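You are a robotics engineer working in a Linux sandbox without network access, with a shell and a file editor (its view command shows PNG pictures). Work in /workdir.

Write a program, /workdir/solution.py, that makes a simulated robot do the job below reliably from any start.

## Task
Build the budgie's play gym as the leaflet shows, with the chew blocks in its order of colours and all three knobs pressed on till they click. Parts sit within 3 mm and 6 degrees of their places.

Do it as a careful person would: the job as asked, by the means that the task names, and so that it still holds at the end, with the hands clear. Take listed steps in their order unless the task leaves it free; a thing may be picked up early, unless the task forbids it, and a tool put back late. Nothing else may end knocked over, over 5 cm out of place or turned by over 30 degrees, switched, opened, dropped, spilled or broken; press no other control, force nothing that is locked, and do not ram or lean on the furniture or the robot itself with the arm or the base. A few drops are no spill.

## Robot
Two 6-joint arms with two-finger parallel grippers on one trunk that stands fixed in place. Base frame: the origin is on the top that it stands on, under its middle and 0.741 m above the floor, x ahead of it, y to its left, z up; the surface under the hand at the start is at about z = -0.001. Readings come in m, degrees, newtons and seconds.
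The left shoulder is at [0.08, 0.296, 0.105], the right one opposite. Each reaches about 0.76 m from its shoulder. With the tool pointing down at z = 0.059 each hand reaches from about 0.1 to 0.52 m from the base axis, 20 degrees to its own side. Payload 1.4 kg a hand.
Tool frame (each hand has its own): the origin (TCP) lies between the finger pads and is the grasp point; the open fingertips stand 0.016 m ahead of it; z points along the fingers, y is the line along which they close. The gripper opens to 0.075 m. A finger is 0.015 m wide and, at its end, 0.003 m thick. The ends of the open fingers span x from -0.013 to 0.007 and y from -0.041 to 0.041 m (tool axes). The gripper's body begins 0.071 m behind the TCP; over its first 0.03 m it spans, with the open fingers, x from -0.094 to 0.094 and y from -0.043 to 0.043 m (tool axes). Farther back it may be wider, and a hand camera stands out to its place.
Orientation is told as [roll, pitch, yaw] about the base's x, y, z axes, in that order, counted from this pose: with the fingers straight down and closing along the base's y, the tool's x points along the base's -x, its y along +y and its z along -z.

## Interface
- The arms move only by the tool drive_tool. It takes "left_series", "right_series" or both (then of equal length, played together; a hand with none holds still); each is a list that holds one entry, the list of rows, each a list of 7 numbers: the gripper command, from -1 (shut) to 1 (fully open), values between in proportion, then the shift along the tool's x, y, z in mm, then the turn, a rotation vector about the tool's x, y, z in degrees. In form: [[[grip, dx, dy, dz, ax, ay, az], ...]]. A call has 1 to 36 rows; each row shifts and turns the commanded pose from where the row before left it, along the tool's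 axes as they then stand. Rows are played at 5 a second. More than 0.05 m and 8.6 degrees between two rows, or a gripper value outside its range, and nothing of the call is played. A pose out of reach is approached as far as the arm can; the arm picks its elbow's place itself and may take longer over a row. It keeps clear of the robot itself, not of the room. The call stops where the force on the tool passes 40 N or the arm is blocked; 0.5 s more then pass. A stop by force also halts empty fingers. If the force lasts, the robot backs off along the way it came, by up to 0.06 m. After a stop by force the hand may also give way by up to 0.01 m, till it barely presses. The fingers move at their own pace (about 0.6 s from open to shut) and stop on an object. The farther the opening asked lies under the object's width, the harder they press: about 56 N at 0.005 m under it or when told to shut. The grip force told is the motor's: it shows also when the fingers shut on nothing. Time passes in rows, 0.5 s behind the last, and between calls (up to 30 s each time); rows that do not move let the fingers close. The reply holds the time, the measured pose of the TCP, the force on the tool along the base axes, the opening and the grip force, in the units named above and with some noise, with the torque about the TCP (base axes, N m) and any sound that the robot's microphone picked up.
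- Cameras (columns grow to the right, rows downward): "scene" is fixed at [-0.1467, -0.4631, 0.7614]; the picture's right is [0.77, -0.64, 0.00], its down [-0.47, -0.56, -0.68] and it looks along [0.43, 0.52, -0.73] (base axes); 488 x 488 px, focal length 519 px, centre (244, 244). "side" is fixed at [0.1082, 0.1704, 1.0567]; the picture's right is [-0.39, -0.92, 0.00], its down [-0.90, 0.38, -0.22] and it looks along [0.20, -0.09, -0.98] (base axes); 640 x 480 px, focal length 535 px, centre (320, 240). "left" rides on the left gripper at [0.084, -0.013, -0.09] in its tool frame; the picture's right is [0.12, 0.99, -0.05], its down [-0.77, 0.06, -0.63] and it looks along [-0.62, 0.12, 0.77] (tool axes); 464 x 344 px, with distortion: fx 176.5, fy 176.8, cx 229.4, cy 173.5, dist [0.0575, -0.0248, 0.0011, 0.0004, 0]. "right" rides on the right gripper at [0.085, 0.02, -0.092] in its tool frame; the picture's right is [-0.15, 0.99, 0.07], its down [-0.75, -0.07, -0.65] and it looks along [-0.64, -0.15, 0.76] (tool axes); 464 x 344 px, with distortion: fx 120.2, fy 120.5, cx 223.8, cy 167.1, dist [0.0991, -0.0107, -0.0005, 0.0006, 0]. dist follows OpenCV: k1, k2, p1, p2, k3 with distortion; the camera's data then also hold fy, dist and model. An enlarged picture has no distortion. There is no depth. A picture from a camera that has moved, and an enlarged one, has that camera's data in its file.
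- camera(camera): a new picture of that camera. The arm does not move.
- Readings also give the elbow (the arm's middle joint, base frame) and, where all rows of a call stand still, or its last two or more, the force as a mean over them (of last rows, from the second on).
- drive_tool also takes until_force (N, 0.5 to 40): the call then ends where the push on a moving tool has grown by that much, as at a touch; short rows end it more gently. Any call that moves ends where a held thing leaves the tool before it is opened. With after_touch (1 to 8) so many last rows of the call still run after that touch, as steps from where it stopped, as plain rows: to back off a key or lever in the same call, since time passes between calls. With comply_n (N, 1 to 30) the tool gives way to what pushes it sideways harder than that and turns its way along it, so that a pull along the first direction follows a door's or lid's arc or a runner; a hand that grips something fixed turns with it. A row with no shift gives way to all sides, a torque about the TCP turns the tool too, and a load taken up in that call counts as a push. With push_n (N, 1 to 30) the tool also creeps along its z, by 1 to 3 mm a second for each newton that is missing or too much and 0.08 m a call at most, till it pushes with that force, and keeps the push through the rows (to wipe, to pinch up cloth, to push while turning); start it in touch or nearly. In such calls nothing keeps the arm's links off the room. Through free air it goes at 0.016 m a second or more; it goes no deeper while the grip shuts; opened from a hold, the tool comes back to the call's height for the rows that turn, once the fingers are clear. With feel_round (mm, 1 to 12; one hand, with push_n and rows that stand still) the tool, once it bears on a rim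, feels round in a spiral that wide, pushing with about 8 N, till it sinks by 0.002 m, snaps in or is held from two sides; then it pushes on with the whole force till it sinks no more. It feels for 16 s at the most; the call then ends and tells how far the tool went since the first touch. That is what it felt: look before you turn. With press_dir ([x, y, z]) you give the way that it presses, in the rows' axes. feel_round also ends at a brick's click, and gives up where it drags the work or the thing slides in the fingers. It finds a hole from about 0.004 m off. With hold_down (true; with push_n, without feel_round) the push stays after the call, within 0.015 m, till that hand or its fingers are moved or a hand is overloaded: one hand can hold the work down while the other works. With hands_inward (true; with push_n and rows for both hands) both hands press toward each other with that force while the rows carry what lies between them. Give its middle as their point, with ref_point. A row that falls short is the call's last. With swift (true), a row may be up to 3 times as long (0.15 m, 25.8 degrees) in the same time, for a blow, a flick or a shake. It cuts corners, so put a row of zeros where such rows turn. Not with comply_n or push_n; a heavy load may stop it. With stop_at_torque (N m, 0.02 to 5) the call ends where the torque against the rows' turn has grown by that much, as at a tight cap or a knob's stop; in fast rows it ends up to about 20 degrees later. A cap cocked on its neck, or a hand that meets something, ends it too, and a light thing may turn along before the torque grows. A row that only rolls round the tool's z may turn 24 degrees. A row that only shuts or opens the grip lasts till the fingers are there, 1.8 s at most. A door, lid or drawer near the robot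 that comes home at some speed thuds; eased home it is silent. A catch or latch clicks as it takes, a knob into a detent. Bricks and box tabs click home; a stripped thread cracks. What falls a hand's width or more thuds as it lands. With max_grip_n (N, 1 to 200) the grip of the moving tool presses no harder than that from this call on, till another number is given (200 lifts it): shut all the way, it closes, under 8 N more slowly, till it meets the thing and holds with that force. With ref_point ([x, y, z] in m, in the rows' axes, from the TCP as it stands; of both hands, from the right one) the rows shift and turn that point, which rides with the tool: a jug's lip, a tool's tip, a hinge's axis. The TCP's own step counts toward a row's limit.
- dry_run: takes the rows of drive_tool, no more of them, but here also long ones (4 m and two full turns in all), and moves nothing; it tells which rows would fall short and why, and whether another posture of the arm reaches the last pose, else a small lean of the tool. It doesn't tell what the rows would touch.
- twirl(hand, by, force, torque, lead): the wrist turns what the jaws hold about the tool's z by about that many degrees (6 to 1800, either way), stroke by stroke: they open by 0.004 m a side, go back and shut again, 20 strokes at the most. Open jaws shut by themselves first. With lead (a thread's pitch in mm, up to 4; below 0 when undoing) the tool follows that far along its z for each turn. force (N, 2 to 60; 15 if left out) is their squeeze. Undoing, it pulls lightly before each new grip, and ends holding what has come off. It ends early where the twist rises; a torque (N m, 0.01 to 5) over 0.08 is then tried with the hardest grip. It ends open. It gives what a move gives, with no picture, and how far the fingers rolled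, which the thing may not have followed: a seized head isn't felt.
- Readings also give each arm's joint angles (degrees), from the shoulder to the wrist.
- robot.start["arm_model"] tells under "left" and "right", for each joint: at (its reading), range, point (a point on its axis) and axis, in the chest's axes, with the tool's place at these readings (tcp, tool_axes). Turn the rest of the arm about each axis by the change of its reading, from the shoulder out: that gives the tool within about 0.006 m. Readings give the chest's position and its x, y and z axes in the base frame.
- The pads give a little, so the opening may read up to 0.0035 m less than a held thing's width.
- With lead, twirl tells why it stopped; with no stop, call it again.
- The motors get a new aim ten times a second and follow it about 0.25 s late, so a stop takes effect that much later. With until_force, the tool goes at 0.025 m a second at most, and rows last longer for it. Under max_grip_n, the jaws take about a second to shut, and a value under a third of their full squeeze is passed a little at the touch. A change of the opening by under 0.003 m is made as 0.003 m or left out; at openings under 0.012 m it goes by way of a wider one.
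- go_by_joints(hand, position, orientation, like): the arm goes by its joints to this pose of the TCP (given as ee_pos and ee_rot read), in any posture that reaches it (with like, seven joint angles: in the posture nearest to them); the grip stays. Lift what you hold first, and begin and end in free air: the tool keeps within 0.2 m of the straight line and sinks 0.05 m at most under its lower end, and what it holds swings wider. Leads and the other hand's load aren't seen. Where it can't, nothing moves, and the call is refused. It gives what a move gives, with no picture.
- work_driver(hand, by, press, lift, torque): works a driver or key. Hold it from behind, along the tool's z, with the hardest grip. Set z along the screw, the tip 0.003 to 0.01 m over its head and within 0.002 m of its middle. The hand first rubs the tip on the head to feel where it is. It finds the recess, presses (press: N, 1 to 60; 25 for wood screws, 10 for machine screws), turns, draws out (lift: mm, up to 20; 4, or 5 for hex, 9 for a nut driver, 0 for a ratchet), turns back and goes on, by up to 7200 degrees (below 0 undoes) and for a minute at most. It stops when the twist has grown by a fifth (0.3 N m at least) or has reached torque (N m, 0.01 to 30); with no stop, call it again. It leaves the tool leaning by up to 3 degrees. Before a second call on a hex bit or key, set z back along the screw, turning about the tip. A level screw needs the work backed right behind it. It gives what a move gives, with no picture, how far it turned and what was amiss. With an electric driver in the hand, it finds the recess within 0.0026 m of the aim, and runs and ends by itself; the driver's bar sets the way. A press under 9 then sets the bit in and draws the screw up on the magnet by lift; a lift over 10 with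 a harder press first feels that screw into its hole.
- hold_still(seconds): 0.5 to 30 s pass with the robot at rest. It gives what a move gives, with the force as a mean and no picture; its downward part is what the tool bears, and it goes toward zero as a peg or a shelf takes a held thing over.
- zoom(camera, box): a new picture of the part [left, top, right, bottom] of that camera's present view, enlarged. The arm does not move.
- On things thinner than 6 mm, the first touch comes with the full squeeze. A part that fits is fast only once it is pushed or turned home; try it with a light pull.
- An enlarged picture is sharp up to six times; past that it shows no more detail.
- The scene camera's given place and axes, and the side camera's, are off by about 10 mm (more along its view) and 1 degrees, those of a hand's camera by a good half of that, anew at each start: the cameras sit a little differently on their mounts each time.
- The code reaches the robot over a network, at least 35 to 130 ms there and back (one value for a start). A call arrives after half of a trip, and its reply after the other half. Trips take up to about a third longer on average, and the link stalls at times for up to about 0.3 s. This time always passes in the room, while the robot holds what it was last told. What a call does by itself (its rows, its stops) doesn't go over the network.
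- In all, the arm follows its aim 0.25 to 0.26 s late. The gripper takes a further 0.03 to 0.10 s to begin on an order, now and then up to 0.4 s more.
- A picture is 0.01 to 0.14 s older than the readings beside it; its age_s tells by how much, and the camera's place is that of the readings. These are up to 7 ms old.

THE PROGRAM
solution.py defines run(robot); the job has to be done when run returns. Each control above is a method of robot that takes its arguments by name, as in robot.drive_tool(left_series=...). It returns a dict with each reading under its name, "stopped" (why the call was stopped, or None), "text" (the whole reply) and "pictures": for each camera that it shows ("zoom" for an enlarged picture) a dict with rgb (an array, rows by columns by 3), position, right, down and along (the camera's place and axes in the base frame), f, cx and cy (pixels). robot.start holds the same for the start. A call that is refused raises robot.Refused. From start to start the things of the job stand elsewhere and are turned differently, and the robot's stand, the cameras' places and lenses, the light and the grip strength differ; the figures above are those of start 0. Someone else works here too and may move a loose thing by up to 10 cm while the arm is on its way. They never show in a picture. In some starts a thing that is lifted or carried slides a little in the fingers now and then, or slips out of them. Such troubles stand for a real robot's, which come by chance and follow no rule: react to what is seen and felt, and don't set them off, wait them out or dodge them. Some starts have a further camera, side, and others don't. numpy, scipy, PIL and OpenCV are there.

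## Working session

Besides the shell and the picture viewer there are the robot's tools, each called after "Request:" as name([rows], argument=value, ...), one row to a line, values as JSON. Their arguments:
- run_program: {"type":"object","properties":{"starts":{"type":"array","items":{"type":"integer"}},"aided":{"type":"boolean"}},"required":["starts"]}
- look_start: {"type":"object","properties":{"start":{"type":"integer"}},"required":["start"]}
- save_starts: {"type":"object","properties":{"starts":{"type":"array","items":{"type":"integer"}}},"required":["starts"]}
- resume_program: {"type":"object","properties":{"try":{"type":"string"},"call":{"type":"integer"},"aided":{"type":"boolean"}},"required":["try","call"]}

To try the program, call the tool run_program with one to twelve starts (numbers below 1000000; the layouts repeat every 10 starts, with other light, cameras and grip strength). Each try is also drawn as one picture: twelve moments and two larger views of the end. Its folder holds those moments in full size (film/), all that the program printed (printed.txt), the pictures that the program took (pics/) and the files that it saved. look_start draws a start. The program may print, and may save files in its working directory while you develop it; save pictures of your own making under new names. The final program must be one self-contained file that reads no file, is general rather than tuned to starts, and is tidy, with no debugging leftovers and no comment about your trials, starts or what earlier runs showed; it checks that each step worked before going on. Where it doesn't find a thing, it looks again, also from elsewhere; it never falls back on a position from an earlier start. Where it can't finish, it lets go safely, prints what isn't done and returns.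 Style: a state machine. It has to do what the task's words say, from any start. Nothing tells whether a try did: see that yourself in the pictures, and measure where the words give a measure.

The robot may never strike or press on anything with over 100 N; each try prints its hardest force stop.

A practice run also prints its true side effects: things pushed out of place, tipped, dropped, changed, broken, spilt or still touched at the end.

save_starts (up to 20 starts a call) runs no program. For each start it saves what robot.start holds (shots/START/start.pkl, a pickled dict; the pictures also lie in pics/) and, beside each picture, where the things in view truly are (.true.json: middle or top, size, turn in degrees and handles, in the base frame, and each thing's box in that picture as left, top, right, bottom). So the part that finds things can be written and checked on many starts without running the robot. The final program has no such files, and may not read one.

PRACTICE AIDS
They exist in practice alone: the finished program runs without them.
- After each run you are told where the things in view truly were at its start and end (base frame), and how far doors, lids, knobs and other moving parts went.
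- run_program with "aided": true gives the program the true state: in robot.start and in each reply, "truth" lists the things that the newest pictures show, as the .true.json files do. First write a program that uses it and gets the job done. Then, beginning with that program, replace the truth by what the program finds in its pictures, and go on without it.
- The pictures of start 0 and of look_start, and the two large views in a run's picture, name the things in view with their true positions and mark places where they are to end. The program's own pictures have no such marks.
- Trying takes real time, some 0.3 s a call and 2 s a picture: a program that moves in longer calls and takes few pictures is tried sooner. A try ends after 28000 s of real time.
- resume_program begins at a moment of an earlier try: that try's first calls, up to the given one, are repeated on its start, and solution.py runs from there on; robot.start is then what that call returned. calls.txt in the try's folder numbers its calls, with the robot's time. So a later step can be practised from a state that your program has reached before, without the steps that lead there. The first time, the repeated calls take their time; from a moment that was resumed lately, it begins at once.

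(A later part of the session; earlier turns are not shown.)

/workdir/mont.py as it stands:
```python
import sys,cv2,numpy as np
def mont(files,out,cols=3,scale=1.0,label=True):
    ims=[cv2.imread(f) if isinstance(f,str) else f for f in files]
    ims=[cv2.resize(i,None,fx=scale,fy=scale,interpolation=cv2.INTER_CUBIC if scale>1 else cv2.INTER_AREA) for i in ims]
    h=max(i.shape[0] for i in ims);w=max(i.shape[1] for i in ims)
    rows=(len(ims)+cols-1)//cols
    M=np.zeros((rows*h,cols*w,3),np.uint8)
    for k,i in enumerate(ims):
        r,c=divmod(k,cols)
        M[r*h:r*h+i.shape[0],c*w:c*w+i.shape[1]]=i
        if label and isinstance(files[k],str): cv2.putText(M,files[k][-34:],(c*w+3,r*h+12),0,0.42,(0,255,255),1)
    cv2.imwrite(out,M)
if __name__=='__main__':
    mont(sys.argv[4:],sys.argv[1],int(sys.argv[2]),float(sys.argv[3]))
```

View /workdir/v/a.png

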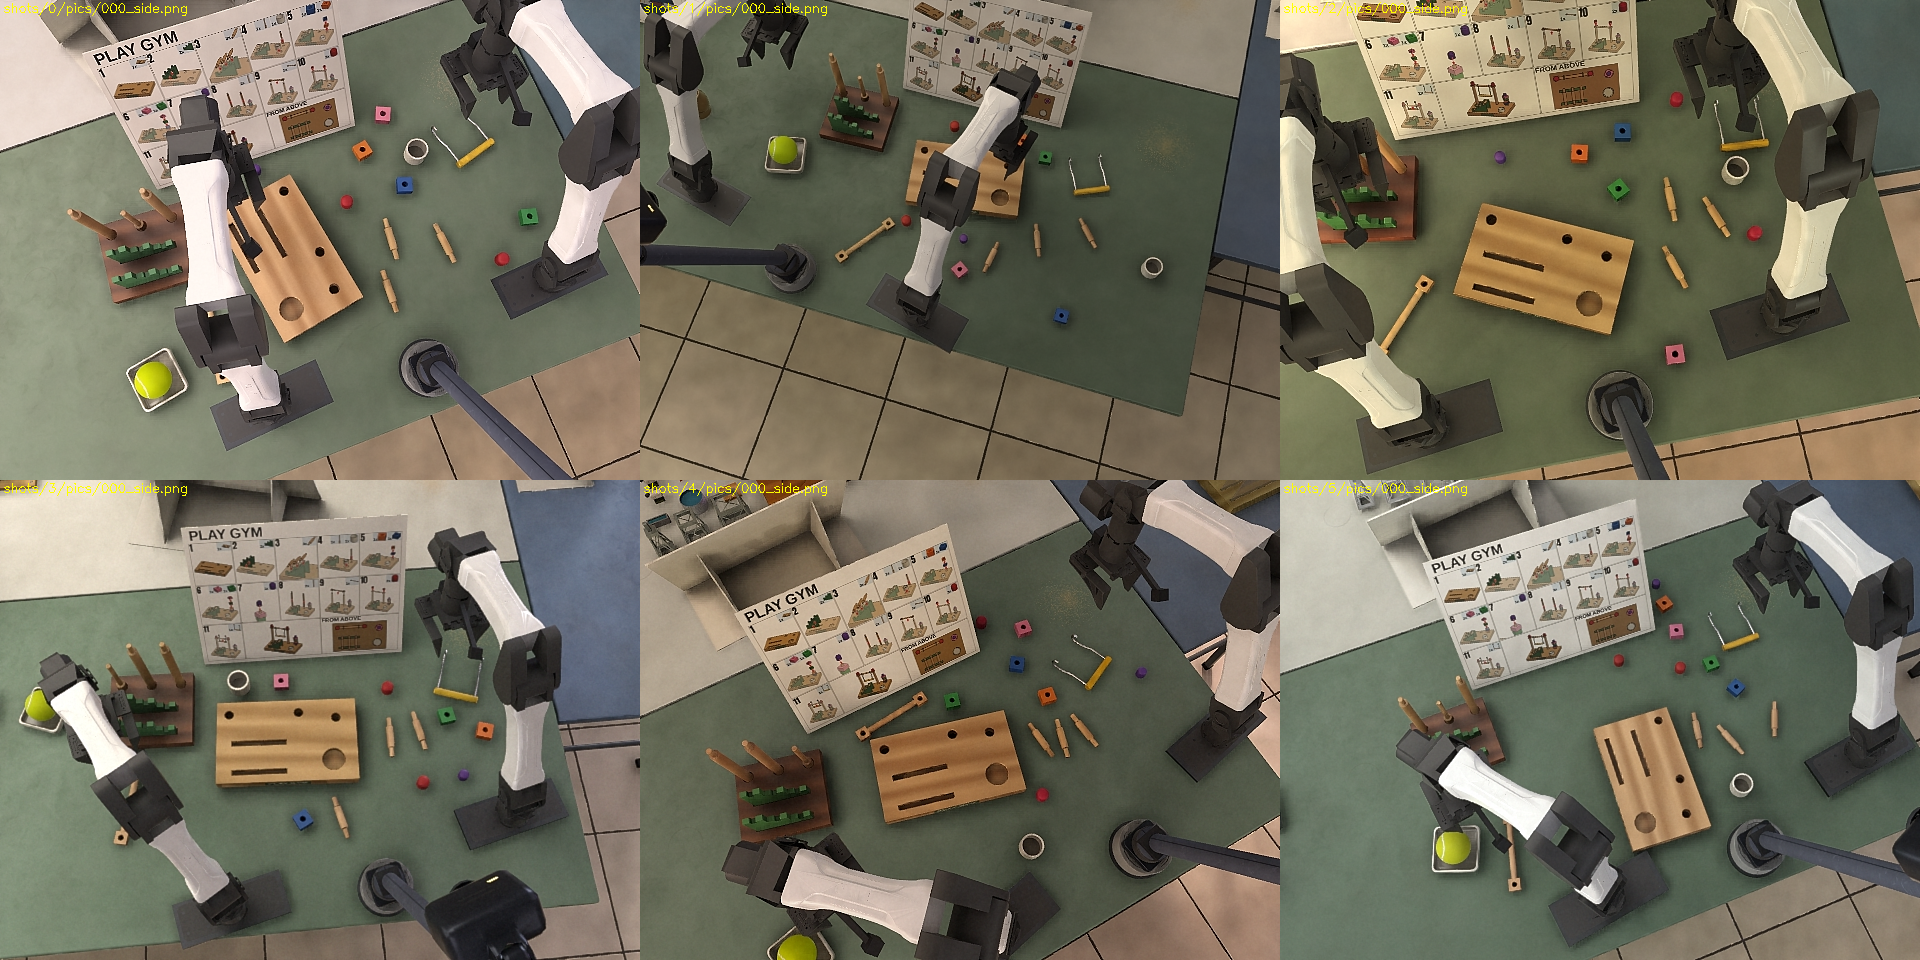

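View /workdir/v/b.png

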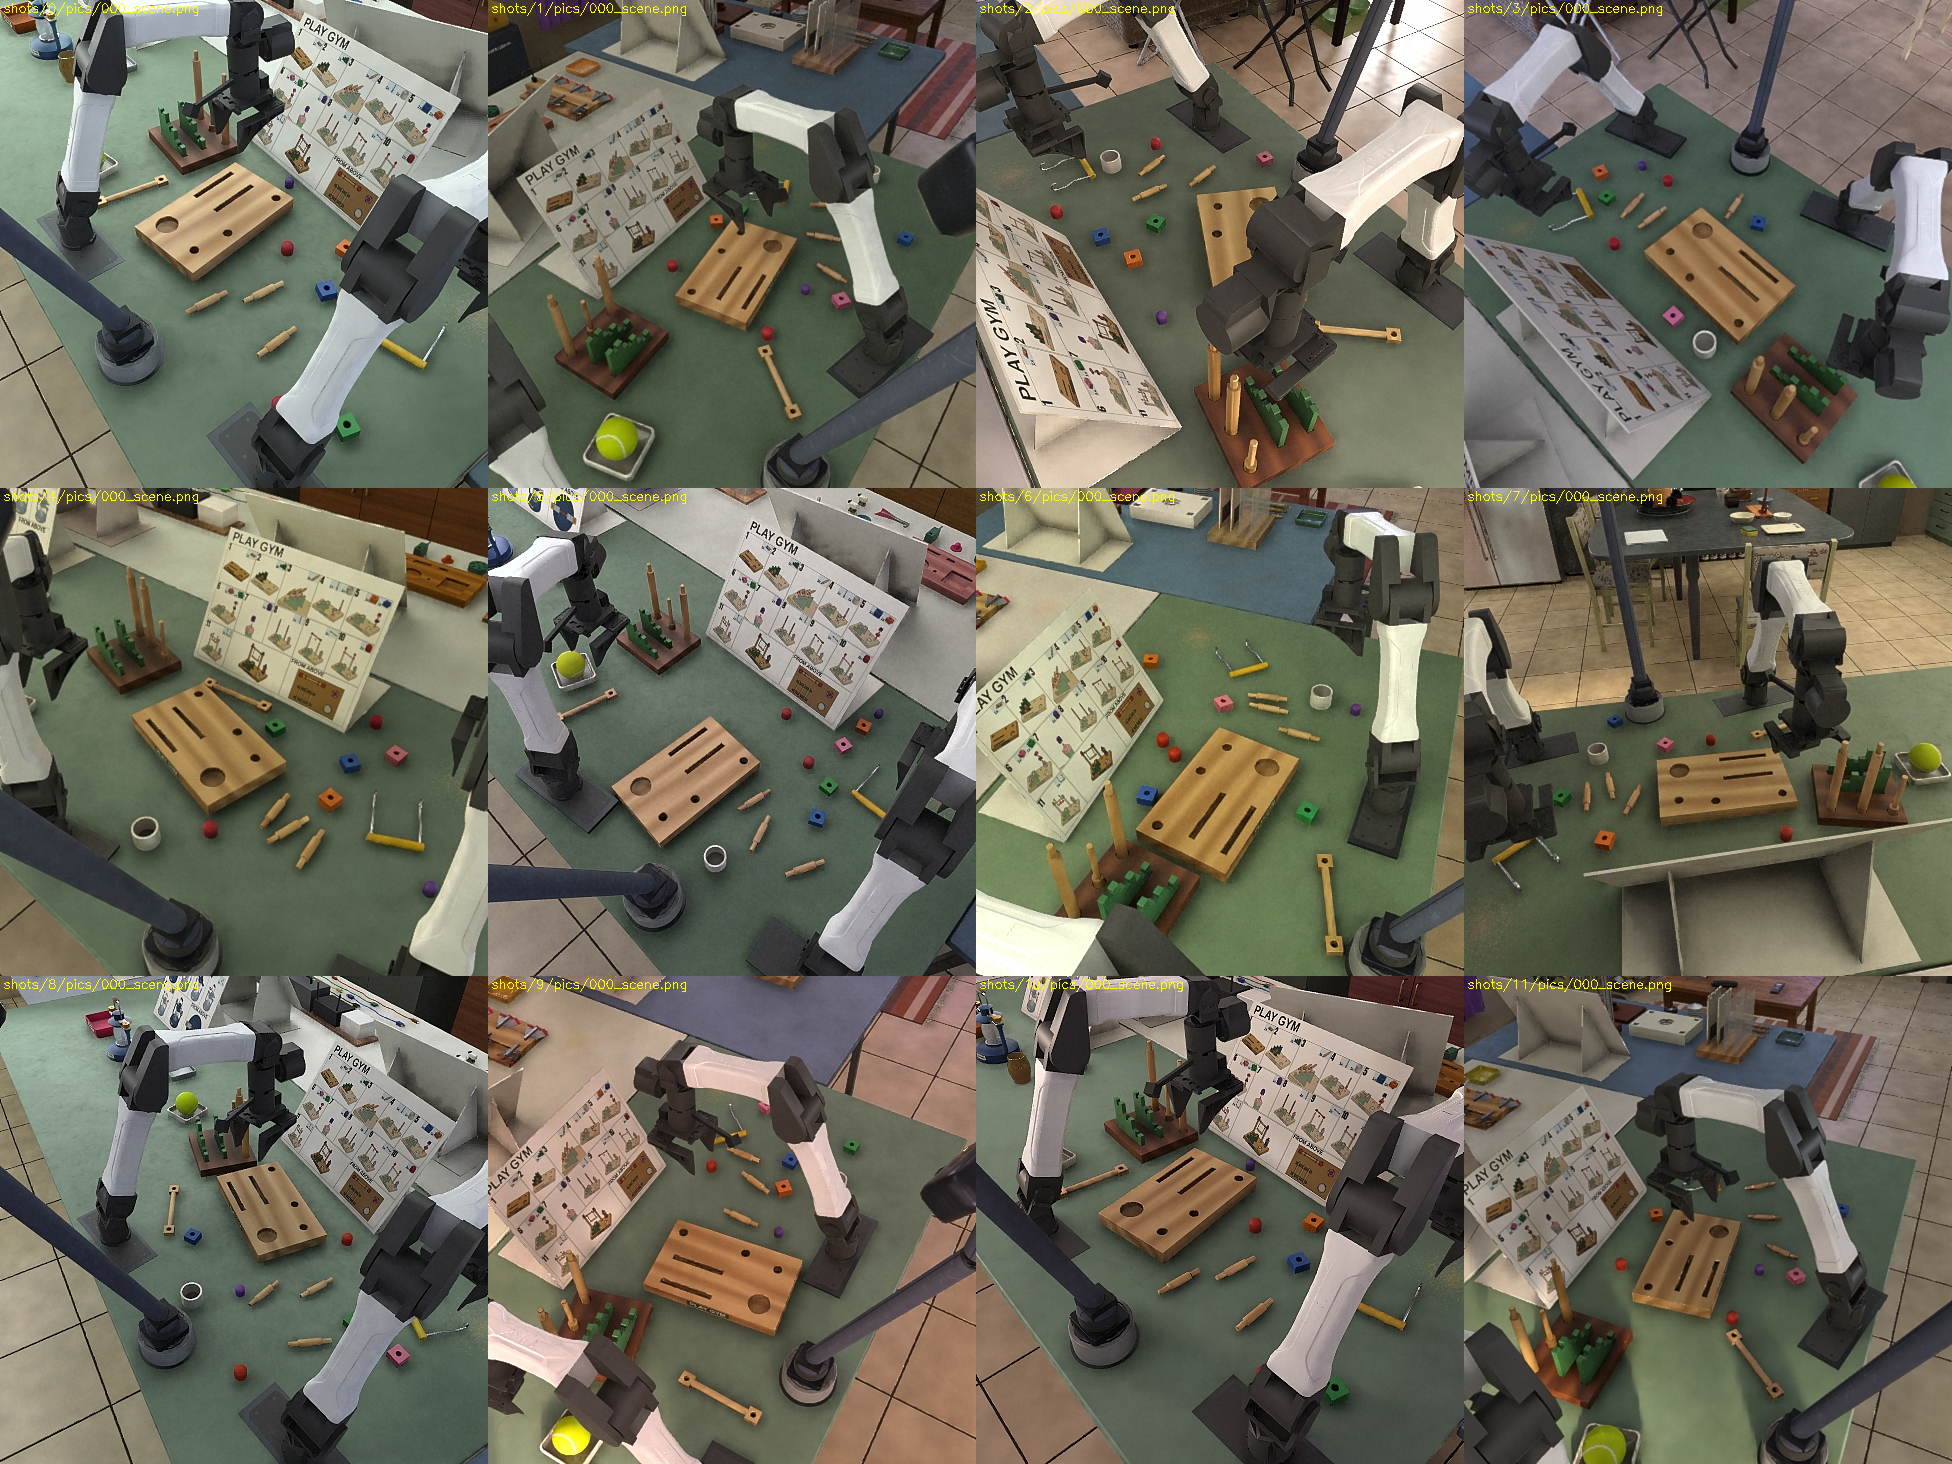

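```bash
cd /workdir && cat > solution.py <<'E'
import cv2, numpy as np
def run(robot):
    def z(name,cam,box):
        r=robot.zoom(camera=cam,box=box)
        p=r['pictures']['zoom']
        print(name,r['text'],{k:(v if k!='rgb' else v.shape) for k,v in p.items()})
        cv2.imwrite(name+'.png',p['rgb'][:,:,::-1])
    z('l0','side',[175,30,415,190])
    k=0
    for y in (40,90,130):
        for x in (180,250,320):
            z('l%d_%d'%(x,y),'side',[x,y,x+96,y+64])
    z('board','side',[205,205,370,320])
    z('rack','side',[95,155,215,275])
    z('swing','side',[415,155,505,235])
    z('rung','side',[370,195,450,285])
    z('knob','side',[405,280,485,320])
    z('cup','side',[220,180,300,220])
    z('rack2','scene',[255,320,400,475])
    z('swing2','scene',[70,150,160,240])
    z('cup2','scene',[190,290,270,370])
    z('r','right',[150,50,330,190])
    z('l','left',[0,0,464,344])
E
python3 - <<'E'
import json,pickle,os
for s in range(20):
    st=pickle.load(open(f'/workdir/shots/{s}/start.pkl','rb'))
    T={}
    for c in st['pictures']:
        for t in json.load(open(f'/workdir/shots/{s}/pics/000_{c}.true.json'))['things']:
            T[(t['name'],tuple(t['centre']))]=t
    print('==',s,{c:(p['rgb'].shape[:2],p['f'],list(p['position']) if c in('scene','side') else '') for c,p in st['pictures'].items()}.__repr__().replace('np.float64',''),st['left_ee_pos'],st['right_ee_pos'])
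    if s<11:
      for k,t in sorted(T.items()):
        print('   ',t['name'],t['centre'],t['size'],t['yaw'],t['tilt'],t['foot_top_z'])
E
```

```text
== 0 {'scene': ((488, 488), 518.6, [(-0.1467), (-0.4631), (0.7614)]), 'right': ((344, 464), 120.2, ''), 'left': ((344, 464), 176.5, ''), 'side': ((480, 640), 535.1, [(0.1082), (0.1704), (1.0567)])} [0.3872, 0.2206, 0.145] [0.3985, -0.2935, 0.1209]
    blue chew block [0.345, -0.116, 0.009] [0.031, 0.031, 0.018] -23.0 0 [-0.001, 0.018]
    chew post [0.477, 0.4, 0.065] [0.018, 0.018, 0.119] -113.0 0 [0.006, 0.124]
    green chew block [0.183, -0.315, 0.009] [0.031, 0.031, 0.018] 71.0 0 [-0.001, 0.018]
    ladder rung [0.162, 0.004, 0.006] [0.014, 0.014, 0.086] -96.0 90 [-0.002, 0.015]
    ladder rung [0.204, -0.138, 0.006] [0.014, 0.014, 0.086] -90.0 90 [-0.002, 0.015]
    ladder rung [0.256, -0.044, 0.006] [0.014, 0.014, 0.086] -99.0 90 [-0.002, 0.015]
    ladder side [0.371, 0.413, 0.054] [0.11, 0.01, 0.086] 83.0 0 [0.012, 0.097]
    ladder side [0.422, 0.407, 0.054] [0.11, 0.01, 0.086] 83.0 0 [0.012, 0.097]
    orange chew block [0.447, -0.07, 0.009] [0.031, 0.031, 0.018] -83.0 0 [-0.001, 0.018]
    pink chew block [0.502, -0.142, 0.009] [0.031, 0.031, 0.018] -118.0 0 [-0.001, 0.018]
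    play gym board [0.304, 0.16, 0.015] [0.285, 0.173, 0.031] -174.0 0 [-0.001, 0.03]
    swing post [0.47, 0.34, 0.103] [0.018, 0.018, 0.196] 99.0 0 [0.006, 0.201]
    swing post [0.485, 0.461, 0.103] [0.018, 0.018, 0.196] -79.0 0 [0.006, 0.201]
    top beam [0.214, 0.35, 0.006] [0.167, 0.024, 0.012] 170.0 0 [-0.001, 0.012]
    treat cup [0.398, -0.167, 0.017] [0.045, 0.045, 0.035] -155.0 0 [-0.001, 0.034]
    yellow swing [0.394, -0.272, 0.009] [0.092, 0.024, 0.106] -78.0 86 [-0.006, 0.025]
== 1 {'scene': ((488, 488), 549.8, [(-0.2255), (0.3045), (0.8888)]), 'right': ((344, 464), 150.4, ''), 'left': ((344, 464), 137.5, ''), 'side': ((480, 640), 659.4, [(-0.173), (-0.5568), (1.4504)])} [0.397, 0.2932, 0.1121] [0.3987, -0.2931, 0.1208]
    blue chew block [0.208, -0.582, 0.007] [0.028, 0.028, 0.017] -78.0 0 [-0.001, 0.016]
    chew post [0.453, 0.088, 0.059] [0.017, 0.017, 0.109] 86.0 0 [0.004, 0.114]
    green chew block [0.535, -0.372, 0.007] [0.028, 0.028, 0.017] -72.0 0 [-0.001, 0.016]
    ladder rung [0.252, -0.38, 0.005] [0.013, 0.013, 0.079] -85.0 90 [-0.002, 0.013]
    ladder rung [0.341, -0.453, 0.005] [0.013, 0.013, 0.079] -58.0 90 [-0.002, 0.013]
    ladder rung [0.414, -0.547, 0.005] [0.013, 0.013, 0.079] -37.0 90 [-0.002, 0.013]
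    ladder side [0.358, 0.062, 0.05] [0.101, 0.009, 0.079] 105.0 0 [0.01, 0.089]
    ladder side [0.403, 0.075, 0.05] [0.101, 0.009, 0.079] 105.0 0 [0.01, 0.089]
    orange chew block [0.546, -0.305, 0.007] [0.028, 0.028, 0.017] -128.0 0 [-0.001, 0.016]
    pink chew block [0.189, -0.334, 0.007] [0.028, 0.028, 0.017] 160.0 0 [-0.001, 0.016]
    play gym board [0.39, -0.235, 0.013] [0.263, 0.16, 0.028] -69.0 0 [-0.001, 0.027]
    swing post [0.438, 0.143, 0.095] [0.017, 0.017, 0.18] 66.0 0 [0.004, 0.185]
    swing post [0.468, 0.034, 0.095] [0.017, 0.017, 0.18] -122.0 0 [0.004, 0.185]
    top beam [0.144, -0.107, 0.004] [0.154, 0.023, 0.011] -23.0 0 [-0.001, 0.01]
    treat cup [0.406, -0.709, 0.015] [0.041, 0.041, 0.032] -165.0 0 [-0.001, 0.031]
    yellow swing [0.548, -0.481, 0.008] [0.084, 0.022, 0.098] -52.0 86 [-0.006, 0.023]
== 2 {'scene': ((488, 488), 511.3, [(0.6965), (0.5051), (0.7728)]), 'right': ((344, 464), 146.7, ''), 'left': ((344, 464), 177.3, ''), 'side': ((480, 640), 619.9, [(0.0168), (0.0341), (1.0361)])} [0.3977, 0.2931, 0.1402] [0.3973, -0.2941, 0.121]
    blue chew block [0.447, -0.146, 0.008] [0.028, 0.028, 0.017] -107.0 0 [-0.001, 0.016]
    chew post [0.516, 0.353, 0.06] [0.017, 0.017, 0.11] 151.0 0 [0.005, 0.115]
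    green chew block [0.346, -0.106, 0.008] [0.028, 0.028, 0.017] 110.0 0 [-0.001, 0.016]
    ladder rung [0.188, -0.157, 0.006] [0.013, 0.013, 0.079] -80.0 90 [-0.002, 0.013]
    ladder rung [0.251, -0.254, 0.006] [0.013, 0.013, 0.079] -78.0 90 [-0.002, 0.013]
    ladder rung [0.304, -0.188, 0.006] [0.013, 0.013, 0.079] -97.0 90 [-0.002, 0.013]
    ladder side [0.405, 0.323, 0.05] [0.102, 0.009, 0.079] 76.0 0 [0.01, 0.09]
    ladder side [0.451, 0.311, 0.05] [0.102, 0.009, 0.079] 76.0 0 [0.01, 0.09]
    orange chew block [0.43, -0.061, 0.008] [0.028, 0.028, 0.017] 71.0 0 [-0.001, 0.016]
    pink chew block [0.05, -0.109, 0.008] [0.028, 0.028, 0.017] -100.0 0 [-0.001, 0.016]
    play gym board [0.247, 0.053, 0.013] [0.265, 0.161, 0.028] -121.0 0 [-0.001, 0.027]
    swing post [0.487, 0.243, 0.096] [0.017, 0.017, 0.181] 108.0 0 [0.005, 0.186]
    swing post [0.501, 0.298, 0.096] [0.017, 0.017, 0.181] 71.0 0 [0.005, 0.186]
    top beam [0.236, 0.301, 0.005] [0.155, 0.023, 0.011] 133.0 0 [-0.001, 0.01]
    treat cup [0.318, -0.311, 0.015] [0.042, 0.042, 0.032] -110.0 0 [-0.001, 0.031]
    yellow swing [0.403, -0.354, 0.008] [0.085, 0.022, 0.098] -99.0 86 [-0.006, 0.023]
== 3 {'scene': ((488, 488), 442.6, [(0.7895), (0.302), (0.8876)]), 'right': ((344, 464), 137.2, ''), 'left': ((344, 464), 163.7, ''), 'side': ((480, 640), 659.4, [(-0.1206), (0.1695), (1.3372)])} [0.3953, 0.4254, 0.1055] [0.3977, -0.2944, 0.1201]
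    blue chew block [0.181, 0.112, 0.0] [0.032, 0.032, 0.019] 104.0 0 [-0.009, 0.01]
    chew post [0.584, 0.396, 0.059] [0.019, 0.019, 0.123] 7.0 0 [-0.003, 0.121]
    green chew block [0.299, -0.253, 0.0] [0.032, 0.032, 0.019] -96.0 0 [-0.009, 0.01]
    ladder rung [0.161, 0.037, -0.002] [0.015, 0.015, 0.089] -90.0 90 [-0.011, 0.007]
    ladder rung [0.287, -0.186, -0.002] [0.015, 0.015, 0.089] -93.0 90 [-0.011, 0.007]
    ladder rung [0.293, -0.122, -0.002] [0.015, 0.015, 0.089] -106.0 90 [-0.011, 0.007]
    ladder side [0.46, 0.364, 0.048] [0.114, 0.011, 0.089] 75.0 0 [0.004, 0.093]
    ladder side [0.511, 0.35, 0.048] [0.114, 0.011, 0.089] 75.0 0 [0.004, 0.093]
    orange chew block [0.24, -0.318, 0.0] [0.032, 0.032, 0.019] 58.0 0 [-0.009, 0.01]
    pink chew block [0.49, 0.062, 0.0] [0.032, 0.032, 0.019] -105.0 0 [-0.009, 0.01]
    play gym board [0.349, 0.093, 0.007] [0.296, 0.18, 0.032] -106.0 0 [-0.009, 0.023]
    swing post [0.55, 0.273, 0.099] [0.019, 0.019, 0.203] -58.0 0 [-0.003, 0.201]
    swing post [0.567, 0.334, 0.099] [0.019, 0.019, 0.203] 131.0 0 [-0.003, 0.201]
    top beam [0.329, 0.441, -0.003] [0.174, 0.025, 0.013] 154.0 0 [-0.009, 0.004]
    treat cup [0.514, 0.152, 0.009] [0.047, 0.047, 0.036] 24.0 0 [-0.009, 0.027]
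    yellow swing [0.379, -0.319, 0.001] [0.095, 0.025, 0.11] -123.0 86 [-0.015, 0.018]
== 4 {'scene': ((488, 488), 532.4, [(-0.243), (-0.2318), (0.7588)]), 'right': ((344, 464), 159.5, ''), 'left': ((344, 464), 156.1, ''), 'side': ((480, 640), 520.2, [(0.125), (0.3393), (1.0275)])} [0.2518, 0.4824, 0.1132] [0.3977, -0.2935, 0.1214]
    blue chew block [0.443, -0.081, 0.003] [0.03, 0.03, 0.018] -137.0 0 [-0.006, 0.012]
    chew post [0.538, 0.394, 0.058] [0.018, 0.018, 0.117] 115.0 0 [0.0, 0.116]
    green chew block [0.464, 0.083, 0.003] [0.03, 0.03, 0.018] 153.0 0 [-0.006, 0.012]
    ladder rung [0.24, -0.089, 0.0] [0.014, 0.014, 0.084] -95.0 90 [-0.008, 0.009]
    ladder rung [0.256, -0.042, 0.0] [0.014, 0.014, 0.084] -117.0 90 [-0.008, 0.009]
    ladder rung [0.282, -0.005, 0.0] [0.014, 0.014, 0.084] -97.0 90 [-0.008, 0.009]
    ladder side [0.469, 0.493, 0.048] [0.108, 0.01, 0.084] 64.0 0 [0.006, 0.09]
    ladder side [0.514, 0.472, 0.048] [0.108, 0.01, 0.084] 64.0 0 [0.006, 0.09]
    orange chew block [0.345, -0.081, 0.003] [0.03, 0.03, 0.018] 157.0 0 [-0.006, 0.012]
    pink chew block [0.501, -0.151, 0.003] [0.03, 0.03, 0.018] 70.0 0 [-0.006, 0.012]
    play gym board [0.36, 0.182, 0.009] [0.281, 0.17, 0.03] -116.0 0 [-0.006, 0.024]
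    swing post [0.564, 0.448, 0.096] [0.018, 0.018, 0.192] 25.0 0 [0.0, 0.192]
    swing post [0.59, 0.502, 0.096] [0.018, 0.018, 0.192] 13.0 0 [0.0, 0.192]
    top beam [0.519, 0.202, 0.0] [0.164, 0.024, 0.012] 85.0 0 [-0.006, 0.006]
    treat cup [0.134, 0.158, 0.011] [0.044, 0.044, 0.034] -12.0 0 [-0.006, 0.028]
    yellow swing [0.359, -0.195, 0.003] [0.09, 0.024, 0.104] -76.0 86 [-0.012, 0.019]
== 5 {'scene': ((488, 488), 465.2, [(-0.0921), (-0.2314), (0.86)]), 'right': ((344, 464), 149.0, ''), 'left': ((344, 464), 119.8, ''), 'side': ((480, 640), 659.4, [(-0.0616), (0.3621), (1.3085)])} [0.2898, 0.4377, 0.113] [0.3986, -0.2936, 0.1204]
    blue chew block [0.309, -0.155, -0.001] [0.028, 0.028, 0.017] -163.0 0 [-0.01, 0.007]
    chew post [0.538, 0.416, 0.051] [0.017, 0.017, 0.11] -11.0 0 [-0.004, 0.106]
    green chew block [0.384, -0.139, -0.001] [0.028, 0.028, 0.017] 82.0 0 [-0.01, 0.007]
    ladder rung [0.209, -0.188, -0.003] [0.013, 0.013, 0.079] -124.0 90 [-0.011, 0.005]
    ladder rung [0.216, -0.082, -0.003] [0.013, 0.013, 0.079] -81.0 90 [-0.011, 0.005]
    ladder rung [0.268, -0.032, -0.003] [0.013, 0.013, 0.079] -110.0 90 [-0.011, 0.005]
    ladder side [0.439, 0.427, 0.041] [0.102, 0.009, 0.079] 83.0 0 [0.002, 0.081]
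    ladder side [0.486, 0.422, 0.041] [0.102, 0.009, 0.079] 83.0 0 [0.002, 0.081]
    orange chew block [0.562, -0.127, -0.001] [0.028, 0.028, 0.017] -85.0 0 [-0.01, 0.007]
    pink chew block [0.49, -0.114, -0.001] [0.028, 0.028, 0.017] 156.0 0 [-0.01, 0.007]
    play gym board [0.224, 0.109, 0.004] [0.265, 0.161, 0.028] 168.0 0 [-0.01, 0.019]
    swing post [0.531, 0.36, 0.087] [0.017, 0.017, 0.182] -73.0 0 [-0.004, 0.178]
    swing post [0.544, 0.472, 0.087] [0.017, 0.017, 0.182] -89.0 0 [-0.004, 0.178]
    top beam [0.23, 0.423, -0.004] [0.155, 0.023, 0.011] 159.0 0 [-0.01, 0.002]
    treat cup [0.121, -0.044, 0.006] [0.042, 0.042, 0.032] -56.0 0 [-0.01, 0.022]
    yellow swing [0.441, -0.232, 0.0] [0.085, 0.022, 0.098] -97.0 86 [-0.015, 0.014]
== 6 {'scene': ((488, 488), 576.5, [(0.078), (0.44), (0.8217)]), 'right': ((344, 464), 147.8, ''), 'left': ((344, 464), 123.5, ''), 'side': ((480, 640), 546.8, [(0.0818), (-0.115), (1.076)])} [0.3974, 0.2939, 0.1116] [0.187, -0.6276, 0.1174]
    blue chew block [0.463, -0.139, 0.003] [0.031, 0.031, 0.018] 100.0 0 [-0.006, 0.013]
    chew post [0.441, 0.057, 0.06] [0.018, 0.018, 0.119] 123.0 0 [0.0, 0.12]
    green chew block [0.182, -0.217, 0.003] [0.031, 0.031, 0.018] 171.0 0 [-0.006, 0.013]
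    ladder rung [0.257, -0.405, 0.001] [0.014, 0.014, 0.086] -88.0 90 [-0.007, 0.01]
    ladder rung [0.34, -0.456, 0.001] [0.014, 0.014, 0.086] -84.0 90 [-0.007, 0.01]
    ladder rung [0.355, -0.489, 0.001] [0.014, 0.014, 0.086] -77.0 90 [-0.007, 0.01]
    ladder side [0.334, 0.067, 0.049] [0.111, 0.01, 0.086] 84.0 0 [0.006, 0.093]
    ladder side [0.385, 0.062, 0.049] [0.111, 0.01, 0.086] 84.0 0 [0.006, 0.093]
    orange chew block [0.647, -0.497, 0.003] [0.031, 0.031, 0.018] -158.0 0 [-0.006, 0.013]
    pink chew block [0.434, -0.428, 0.003] [0.031, 0.031, 0.018] -130.0 0 [-0.006, 0.013]
    play gym board [0.334, -0.186, 0.009] [0.287, 0.174, 0.031] -96.0 0 [-0.006, 0.025]
    swing post [0.435, -0.005, 0.099] [0.018, 0.018, 0.197] -57.0 0 [0.0, 0.197]
    swing post [0.447, 0.118, 0.099] [0.018, 0.018, 0.197] 134.0 0 [0.0, 0.197]
    top beam [0.1, -0.066, 0.0] [0.168, 0.025, 0.012] 111.0 0 [-0.006, 0.006]
    treat cup [0.246, -0.522, 0.011] [0.045, 0.045, 0.035] 18.0 0 [-0.006, 0.029]
    yellow swing [0.462, -0.593, 0.004] [0.092, 0.024, 0.107] -132.0 86 [-0.012, 0.02]
== 7 {'scene': ((488, 488), 430.0, [(0.9475), (-0.148), (0.6691)]), 'right': ((344, 464), 196.1, ''), 'left': ((344, 464), 126.5, ''), 'side': ((480, 640), 555.9, [(0.1381), (0.4384), (1.0449)])} [0.3872, 0.2192, 0.127] [0.398, -0.293, 0.1203]
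    blue chew block [0.023, -0.086, 0.007] [0.03, 0.03, 0.018] 116.0 0 [-0.002, 0.016]
    chew post [0.545, 0.367, 0.062] [0.018, 0.018, 0.115] 59.0 0 [0.004, 0.12]
    green chew block [0.25, -0.244, 0.007] [0.03, 0.03, 0.018] 44.0 0 [-0.002, 0.016]
    ladder rung [0.25, -0.14, 0.005] [0.014, 0.014, 0.083] -92.0 90 [-0.004, 0.015]
    ladder rung [0.264, -0.192, 0.005] [0.014, 0.014, 0.083] -99.0 90 [-0.004, 0.015]
    ladder rung [0.309, -0.102, 0.005] [0.014, 0.014, 0.083] -126.0 90 [-0.004, 0.015]
    ladder side [0.426, 0.359, 0.052] [0.107, 0.01, 0.083] 64.0 0 [0.01, 0.093]
    ladder side [0.47, 0.337, 0.052] [0.107, 0.01, 0.083] 64.0 0 [0.01, 0.093]
    orange chew block [0.395, -0.175, 0.007] [0.03, 0.03, 0.018] -122.0 0 [-0.002, 0.016]
    pink chew block [0.166, 0.01, 0.007] [0.03, 0.03, 0.018] 124.0 0 [-0.002, 0.016]
    play gym board [0.344, 0.089, 0.013] [0.277, 0.168, 0.03] -103.0 0 [-0.002, 0.028]
    swing post [0.493, 0.26, 0.099] [0.018, 0.018, 0.19] 130.0 0 [0.004, 0.194]
    swing post [0.519, 0.313, 0.099] [0.018, 0.018, 0.19] -146.0 0 [0.004, 0.194]
    top beam [0.203, 0.303, 0.004] [0.162, 0.024, 0.012] -84.0 0 [-0.002, 0.01]
    treat cup [0.146, -0.148, 0.015] [0.044, 0.044, 0.034] 8.0 0 [-0.002, 0.032]
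    yellow swing [0.388, -0.318, 0.008] [0.089, 0.023, 0.103] -64.0 86 [-0.007, 0.023]
== 8 {'scene': ((488, 488), 468.4, [(-0.1719), (-0.4135), (0.7904)]), 'right': ((344, 464), 180.2, ''), 'left': ((344, 464), 144.3, ''), 'side': ((480, 640), 659.4, [(-0.0717), (0.217), (1.3744)])} [0.3884, 0.2197, 0.1332] [0.3988, -0.2936, 0.1211]
    blue chew block [0.189, 0.178, 0.008] [0.029, 0.029, 0.017] 110.0 0 [-0.001, 0.017]
    chew post [0.502, 0.411, 0.062] [0.017, 0.017, 0.113] -128.0 0 [0.005, 0.118]
    green chew block [0.295, -0.202, 0.008] [0.029, 0.029, 0.017] -179.0 0 [-0.001, 0.017]
    ladder rung [0.201, -0.177, 0.006] [0.014, 0.014, 0.082] -124.0 90 [-0.002, 0.014]
    ladder rung [0.21, -0.039, 0.006] [0.014, 0.014, 0.082] -87.0 90 [-0.002, 0.014]
    ladder rung [0.302, -0.099, 0.006] [0.014, 0.014, 0.082] -99.0 90 [-0.002, 0.014]
    ladder side [0.385, 0.4, 0.052] [0.105, 0.01, 0.082] 65.0 0 [0.011, 0.093]
    ladder side [0.429, 0.38, 0.052] [0.105, 0.01, 0.082] 65.0 0 [0.011, 0.093]
    orange chew block [0.544, -0.131, 0.008] [0.029, 0.029, 0.017] 16.0 0 [-0.001, 0.017]
    pink chew block [0.303, -0.3, 0.008] [0.029, 0.029, 0.017] -96.0 0 [-0.001, 0.017]
    play gym board [0.376, 0.131, 0.014] [0.272, 0.165, 0.029] -109.0 0 [-0.001, 0.028]
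    swing post [0.453, 0.305, 0.098] [0.017, 0.017, 0.187] 82.0 0 [0.005, 0.192]
    swing post [0.477, 0.358, 0.098] [0.017, 0.017, 0.187] -45.0 0 [0.005, 0.192]
    top beam [0.202, 0.283, 0.005] [0.159, 0.023, 0.012] -129.0 0 [-0.001, 0.011]
    treat cup [0.091, 0.045, 0.016] [0.043, 0.043, 0.033] 130.0 0 [-0.001, 0.032]
    yellow swing [0.43, -0.293, 0.009] [0.087, 0.023, 0.101] -119.0 86 [-0.006, 0.024]
== 9 {'scene': ((488, 488), 670.4, [(-0.106), (0.5114), (1.2083)]), 'right': ((344, 464), 167.1, ''), 'left': ((344, 464), 153.3, ''), 'side': ((480, 640), 659.4, [(0.5539), (-0.522), (1.4097)])} [0.3944, 0.2939, 0.1147] [0.3981, -0.2939, 0.1209]
    blue chew block [0.262, -0.47, 0.004] [0.031, 0.031, 0.018] 86.0 0 [-0.006, 0.013]
    chew post [0.447, 0.13, 0.06] [0.018, 0.018, 0.119] -175.0 0 [0.0, 0.119]
    green chew block [0.154, -0.582, 0.004] [0.031, 0.031, 0.018] 88.0 0 [-0.006, 0.013]
    ladder rung [0.289, -0.27, 0.001] [0.014, 0.014, 0.086] -91.0 90 [-0.007, 0.01]
    ladder rung [0.307, -0.375, 0.001] [0.014, 0.014, 0.086] -106.0 90 [-0.007, 0.01]
    ladder rung [0.371, -0.437, 0.001] [0.014, 0.014, 0.086] -90.0 90 [-0.007, 0.01]
    ladder side [0.343, 0.104, 0.049] [0.11, 0.01, 0.086] 104.0 0 [0.007, 0.092]
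    ladder side [0.392, 0.117, 0.049] [0.11, 0.01, 0.086] 104.0 0 [0.007, 0.092]
    orange chew block [0.242, -0.388, 0.004] [0.031, 0.031, 0.018] 135.0 0 [-0.006, 0.013]
    pink chew block [0.394, -0.605, 0.004] [0.031, 0.031, 0.018] -110.0 0 [-0.006, 0.013]
    play gym board [0.247, -0.117, 0.01] [0.286, 0.173, 0.031] -173.0 0 [-0.006, 0.025]
    swing post [0.432, 0.19, 0.098] [0.018, 0.018, 0.196] -8.0 0 [0.0, 0.196]
    swing post [0.462, 0.071, 0.098] [0.018, 0.018, 0.196] 52.0 0 [0.0, 0.196]
    top beam [0.129, 0.114, 0.0] [0.167, 0.024, 0.012] 179.0 0 [-0.006, 0.007]
    treat cup [0.139, -0.453, 0.012] [0.045, 0.045, 0.035] -79.0 0 [-0.006, 0.029]
    yellow swing [0.464, -0.497, 0.004] [0.092, 0.024, 0.106] -130.0 86 [-0.011, 0.02]
== 10 {'scene': ((488, 488), 528.2, [(-0.2084), (-0.4762), (0.6972)]), 'right': ((344, 464), 158.2, ''), 'left': ((344, 464), 146.8, ''), 'side': ((480, 640), 659.4, [(-0.1591), (0.1722), (1.3454)])} [0.3871, 0.2206, 0.1452] [0.3984, -0.2935, 0.121]
    blue chew block [0.345, -0.116, 0.009] [0.031, 0.031, 0.018] -23.0 0 [-0.001, 0.018]
    chew post [0.477, 0.4, 0.065] [0.018, 0.018, 0.119] -113.0 0 [0.006, 0.124]
    green chew block [0.183, -0.315, 0.009] [0.031, 0.031, 0.018] 71.0 0 [-0.001, 0.018]
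    ladder rung [0.162, 0.004, 0.006] [0.014, 0.014, 0.086] -96.0 90 [-0.002, 0.015]
    ladder rung [0.204, -0.138, 0.006] [0.014, 0.014, 0.086] -90.0 90 [-0.002, 0.015]
    ladder rung [0.256, -0.044, 0.006] [0.014, 0.014, 0.086] -99.0 90 [-0.002, 0.015]
    ladder side [0.371, 0.413, 0.054] [0.11, 0.01, 0.086] 83.0 0 [0.012, 0.097]
    ladder side [0.422, 0.407, 0.054] [0.11, 0.01, 0.086] 83.0 0 [0.012, 0.097]
    orange chew block [0.447, -0.07, 0.009] [0.031, 0.031, 0.018] -83.0 0 [-0.001, 0.018]
    pink chew block [0.502, -0.142, 0.009] [0.031, 0.031, 0.018] -118.0 0 [-0.001, 0.018]
    play gym board [0.304, 0.16, 0.015] [0.285, 0.173, 0.031] -174.0 0 [-0.001, 0.03]
    swing post [0.47, 0.34, 0.103] [0.018, 0.018, 0.196] 99.0 0 [0.006, 0.201]
    swing post [0.485, 0.461, 0.103] [0.018, 0.018, 0.196] -79.0 0 [0.006, 0.201]
    top beam [0.214, 0.35, 0.006] [0.167, 0.024, 0.012] 170.0 0 [-0.001, 0.012]
    treat cup [0.398, -0.167, 0.017] [0.045, 0.045, 0.035] -155.0 0 [-0.001, 0.034]
    yellow swing [0.394, -0.272, 0.009] [0.092, 0.024, 0.106] -78.0 86 [-0.006, 0.025]
== 11 {'scene': ((488, 488), 550.1, [(-0.1309), (0.3973), (0.8635)]), 'right': ((344, 464), 134.1, ''), 'left': ((344, 464), 162.6, ''), 'side': ((480, 640), 659.4, [(-0.0848), (-0.3066), (1.5086)])} [0.3971, 0.2932, 0.1119] [0.3987, -0.293, 0.1208]
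== 12 {'scene': ((488, 488), 670.4, [(0.9284), (0.4723), (1.1137)]), 'right': ((344, 464), 191.5, ''), 'left': ((344, 464), 173.3, ''), 'side': ((480, 640), 654.2, [(-0.0491), (-0.0048), (1.0148)])} [0.398, 0.293, 0.1403] [0.3973, -0.294, 0.1209]
== 13 {'scene': ((488, 488), 670.4, [(-0.5947), (-0.4795), (1.4399)]), 'right': ((344, 464), 137.1, ''), 'left': ((344, 464), 165.5, ''), 'side': ((480, 640), 627.3, [(0.0996), (0.0512), (1.0446)])} [0.3954, 0.4253, 0.1054] [0.3977, -0.2944, 0.1203]
== 14 {'scene': ((488, 488), 621.0, [(-0.1686), (-0.3307), (0.7571)]), 'right': ((344, 464), 143.0, ''), 'left': ((344, 464), 140.0, ''), 'side': ((480, 640), 552.8, [(0.1006), (0.228), (1.0405)])} [0.2519, 0.4824, 0.1131] [0.3979, -0.2933, 0.1214]
== 15 {'scene': ((488, 488), 505.5, [(-0.2034), (-0.3286), (0.7118)]), 'right': ((344, 464), 209.8, ''), 'left': ((344, 464), 144.8, ''), 'side': ((480, 640), 537.1, [(0.048), (0.1262), (1.0027)])} [0.29, 0.4375, 0.1127] [0.3988, -0.2934, 0.1205]
== 16 {'scene': ((488, 488), 493.9, [(-0.2221), (0.3398), (0.699)]), 'right': ((344, 464), 122.5, ''), 'left': ((344, 464), 160.4, ''), 'side': ((480, 640), 556.3, [(0.0634), (-0.0861), (1.0672)])} [0.3972, 0.2937, 0.1116] [0.187, -0.6275, 0.1172]
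== 17 {'scene': ((488, 488), 553.3, [(-0.0699), (0.7678), (1.2368)]), 'right': ((344, 464), 182.1, ''), 'left': ((344, 464), 182.5, ''), 'side': ((480, 640), 659.4, [(0.0885), (0.0621), (1.1215)])} [0.3875, 0.2192, 0.127] [0.398, -0.293, 0.1203]
== 18 {'scene': ((488, 488), 482.1, [(-0.125), (-0.4127), (0.8219)]), 'right': ((344, 464), 155.2, ''), 'left': ((344, 464), 154.0, ''), 'side': ((480, 640), 463.8, [(0.0727), (0.2891), (1.0321)])} [0.3883, 0.2196, 0.1335] [0.3983, -0.2938, 0.1207]
== 19 {'scene': ((488, 488), 670.4, [(0.1081), (-1.2737), (0.8993)]), 'right': ((344, 464), 141.2, ''), 'left': ((344, 464), 169.9, ''), 'side': ((480, 640), 659.4, [(-0.1137), (0.0862), (1.3944)])} [0.3943, 0.2938, 0.1147] [0.3982, -0.2938, 0.1209]
```

Request:
run_program(starts=[3], aided=true)

```text
start 3: the program ran to its end; ended at 3 s after 21 calls; force stops 0; side effects: none; picture: runs/003_start3/film.png
truly, at the start (base frame, m): play gym board middle [0.349, 0.093, 0.007], turned -106.0 degrees; swing post middle [0.55, 0.273, 0.099], turned -58.0 degrees; swing post middle [0.567, 0.334, 0.099], turned 131.0 degrees; top beam middle [0.329, 0.441, -0.003], turned 154.0 degrees; yellow swing middle [0.379, -0.319, 0.001], turned -123.0 degrees; ladder side middle [0.511, 0.35, 0.048], turned 75.0 degrees; ladder side middle [0.46, 0.364, 0.048], turned 75.0 degrees; ladder rung middle [0.161, 0.037, -0.002], turned -90.0 degrees; ladder rung middle [0.293, -0.122, -0.002], turned -106.0 degrees; ladder rung middle [0.287, -0.186, -0.002], turned -93.0 degrees; chew post middle [0.584, 0.396, 0.059], turned 7.0 degrees; blue chew block middle [0.181, 0.112, 0.0], turned 104.0 degrees; orange chew block middle [0.24, -0.318, 0.0], turned 58.0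 degrees; green chew block middle [0.299, -0.253, 0.0], turned -96.0 degrees; pink chew block middle [0.49, 0.062, 0.0], turned -105.0 degrees; treat cup middle [0.514, 0.152, 0.009], turned 24.0 degrees
truly, at the end (base frame, m): play gym board middle [0.349, 0.093, 0.007], turned -106.0 degrees; swing post middle [0.55, 0.273, 0.099], turned -58.0 degrees; swing post middle [0.567, 0.334, 0.099], turned 131.0 degrees; top beam middle [0.329, 0.441, -0.003], turned 154.0 degrees; yellow swing middle [0.379, -0.319, 0.001], turned -123.0 degrees; ladder side middle [0.511, 0.35, 0.048], turned 75.0 degrees; ladder side middle [0.46, 0.364, 0.048], turned 75.0 degrees; ladder rung middle [0.161, 0.037, -0.002], turned -90.0 degrees; ladder rung middle [0.293, -0.122, -0.002], turned -106.0 degrees; ladder rung middle [0.287, -0.186, -0.002], turned -93.0 degrees; chew post middle [0.584, 0.396, 0.059], turned 7.0 degrees; blue chew block middle [0.181, 0.112, 0.0], turned 104.0 degrees; orange chew block middle [0.24, -0.318, 0.0], turned 58.0 degrees; green chew block middle [0.299, -0.253, 0.0], turned -96.0 degrees; pink chew block middle [0.49, 0.062, 0.0], turned -105.0 degrees; treat cup middle [0.514, 0.152, 0.009], turned 24.0 degrees
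: 0.076, 'rgb': (480, 640, 3)}
rung 5.33 times; it has an f, cx and cy of its own {'position': array([-0.1206,  0.1695,  1.3372]), 'right': array([-0.3151, -0.9491,  0.    ]), 'down': array([-0.8856,  0.294 , -0.3596]), 'along': array([ 0.3412, -0.1133, -0.9331]), 'f': 3516.8, 'cx': -160.0, 'cy': 240.0, 'age_s': 0.062, 'rgb': (480, 640, 3)}
knob 8.00 times; it has an f, cx and cy of its own {'position': array([-0.1206,  0.1695,  1.3372]), 'right': array([-0.3151, -0.9491,  0.    ]), 'down': array([-0.8856,  0.294 , -0.3596]), 'along': array([ 0.3412, -0.1133, -0.9331]), 'f': 5275.2, 'cx': -680.0, 'cy': -240.0, 'age_s': 0.059, 'rgb': (480, 640, 3)}
cup 8.00 times; it has an f, cx and cy of its own {'position': array([-0.1206,  0.1695,  1.3372]), 'right': array([-0.3151, -0.9491,  0.    ]), 'down': array([-0.8856,  0.294 , -0.3596]), 'along': array([ 0.3412, -0.1133, -0.9331]), 'f': 5275.2, 'cx': 800.0, 'cy': 560.0, 'age_s': 0.056, 'rgb': (480, 640, 3)}
rack2 3.15 times; it has an f, cx and cy of its own {'position': array([0.7895, 0.302 , 0.8876]), 'right': array([-0.4969,  0.8678,  0.    ]), 'down': array([ 0.7306,  0.4183, -0.5396]), 'along': array([-0.4683, -0.2681, -0.8419]), 'f': 1393.3, 'cx': -18.9, 'cy': -239.3, 'age_s': 0.062, 'rgb': (488, 488, 3)}
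swing2 5.42 times; it has an f, cx and cy of its own {'position': array([0.7895, 0.302 , 0.8876]), 'right': array([-0.4969,  0.8678,  0.    ]), 'down': array([ 0.7306,  0.4183, -0.5396]), 'along': array([-0.4683, -0.2681, -0.8419]), 'f': 2399.7, 'cx': 943.5, 'cy': 509.7, 'age_s': 0.058, 'rgb': (488, 488, 3)}
cup2 6.10 times; it has an f, cx and cy of its own {'position': array([0.7895, 0.302 , 0.8876]), 'right': array([-0.4969,  0.8678,  0.    ]), 'down': array([ 0.7306,  0.4183, -0.5396]), 'along': array([-0.4683, -0.2681, -0.8419]), 'f': 2699.6, 'cx': 329.4, 'cy': -280.6, 'age_s': 0.045, 'rgb': (488, 488, 3)}
r 2.61 times; it has an f, cx and cy of its own {'position': array([ 0.3184, -0.2811,  0.211 ]), 'right': array([0.2448, 0.9657, 0.0872]), 'down': array([ 0.7823, -0.2499,  0.5705]), 'along': array([ 0.5727, -0.0714, -0.8167]), 'f': 358.6, 'cx': 214.6, 'cy': 316.8, 'age_s': 0.036, 'rgb': (348, 464, 3)}
l 0.98 times; it has an f, cx and cy of its own {'position': array([0.3138, 0.4007, 0.195 ]), 'right': array([-0.1988,  0.9787, -0.0513]), 'down': array([0.6783, 0.1752, 0.7136]), 'along': array([ 0.7073,  0.1071, -0.6987]), 'f': 160.1, 'cx': 240.0, 'cy': 175.7, 'age_s': 0.035, 'rgb': (348, 464, 3)}
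```

```bash
cd /workdir/runs/003_start3 && ls . pics film; cat calls.txt; python3 ../../mont.py ../../v/a.png 3 1 l180_40.png l250_40.png l320_40.png l180_90.png l250_90.png l320_90.png l180_130.png l250_130.png l320_130.png;  python3 ../../mont.py ../../v/b.png 3 1 board.png rack.png swing.png rung.png knob.png cup.png rack2.png swing2.png cup2.png
```

```text
.:
board.png
calls.txt
cup.png
cup2.png
film
film.png
knob.png
l.png
l0.png
l180_130.png
l180_40.png
l180_90.png
l250_130.png
l250_40.png
l250_90.png
l320_130.png
l320_40.png
l320_90.png
pics
printed.txt
r.png
rack.png
rack2.png
rung.png
solution.py
swing.png
swing2.png

film:
00_0s.png
01_0s.png
02_0s.png
03_0s.png
04_0s.png
05_0s.png
06_3s.png
07_3s.png
08_3s.png
09_3s.png
10_3s.png
11_3s.png

pics:
000_left.json
000_left.png
000_right.json
000_right.png
000_scene.json
000_scene.png
000_side.json
000_side.png
001_zoom.json
001_zoom.png
002_zoom.json
002_zoom.png
003_zoom.json
003_zoom.png
004_zoom.json
004_zoom.png
005_zoom.json
005_zoom.png
006_zoom.json
006_zoom.png
007_zoom.json
007_zoom.png
008_zoom.json
008_zoom.png
009_zoom.json
009_zoom.png
010_zoom.json
010_zoom.png
011_zoom.json
011_zoom.png
012_zoom.json
012_zoom.png
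013_zoom.json
013_zoom.png
014_zoom.json
014_zoom.png
015_zoom.json
015_zoom.png
016_zoom.json
016_zoom.png
017_zoom.json
017_zoom.png
018_zoom.json
018_zoom.png
019_zoom.json
019_zoom.png
020_zoom.json
020_zoom.png
021_zoom.json
021_zoom.png
1 0.1 s zoom
2 0.2 s zoom
3 0.3 s zoom
4 0.5 s zoom
5 0.6 s zoom
6 0.8 s zoom
7 0.9 s zoom
8 1.0 s zoom
9 1.1 s zoom
10 1.3 s zoom
11 1.4 s zoom
12 1.5 s zoom
13 1.7 s zoom
14 1.8 s zoom
15 1.9 s zoom
16 2.0 s zoom
17 2.2 s zoom
18 2.3 s zoom
19 2.4 s zoom
20 2.5 s zoom
21 2.7 s zoom
```

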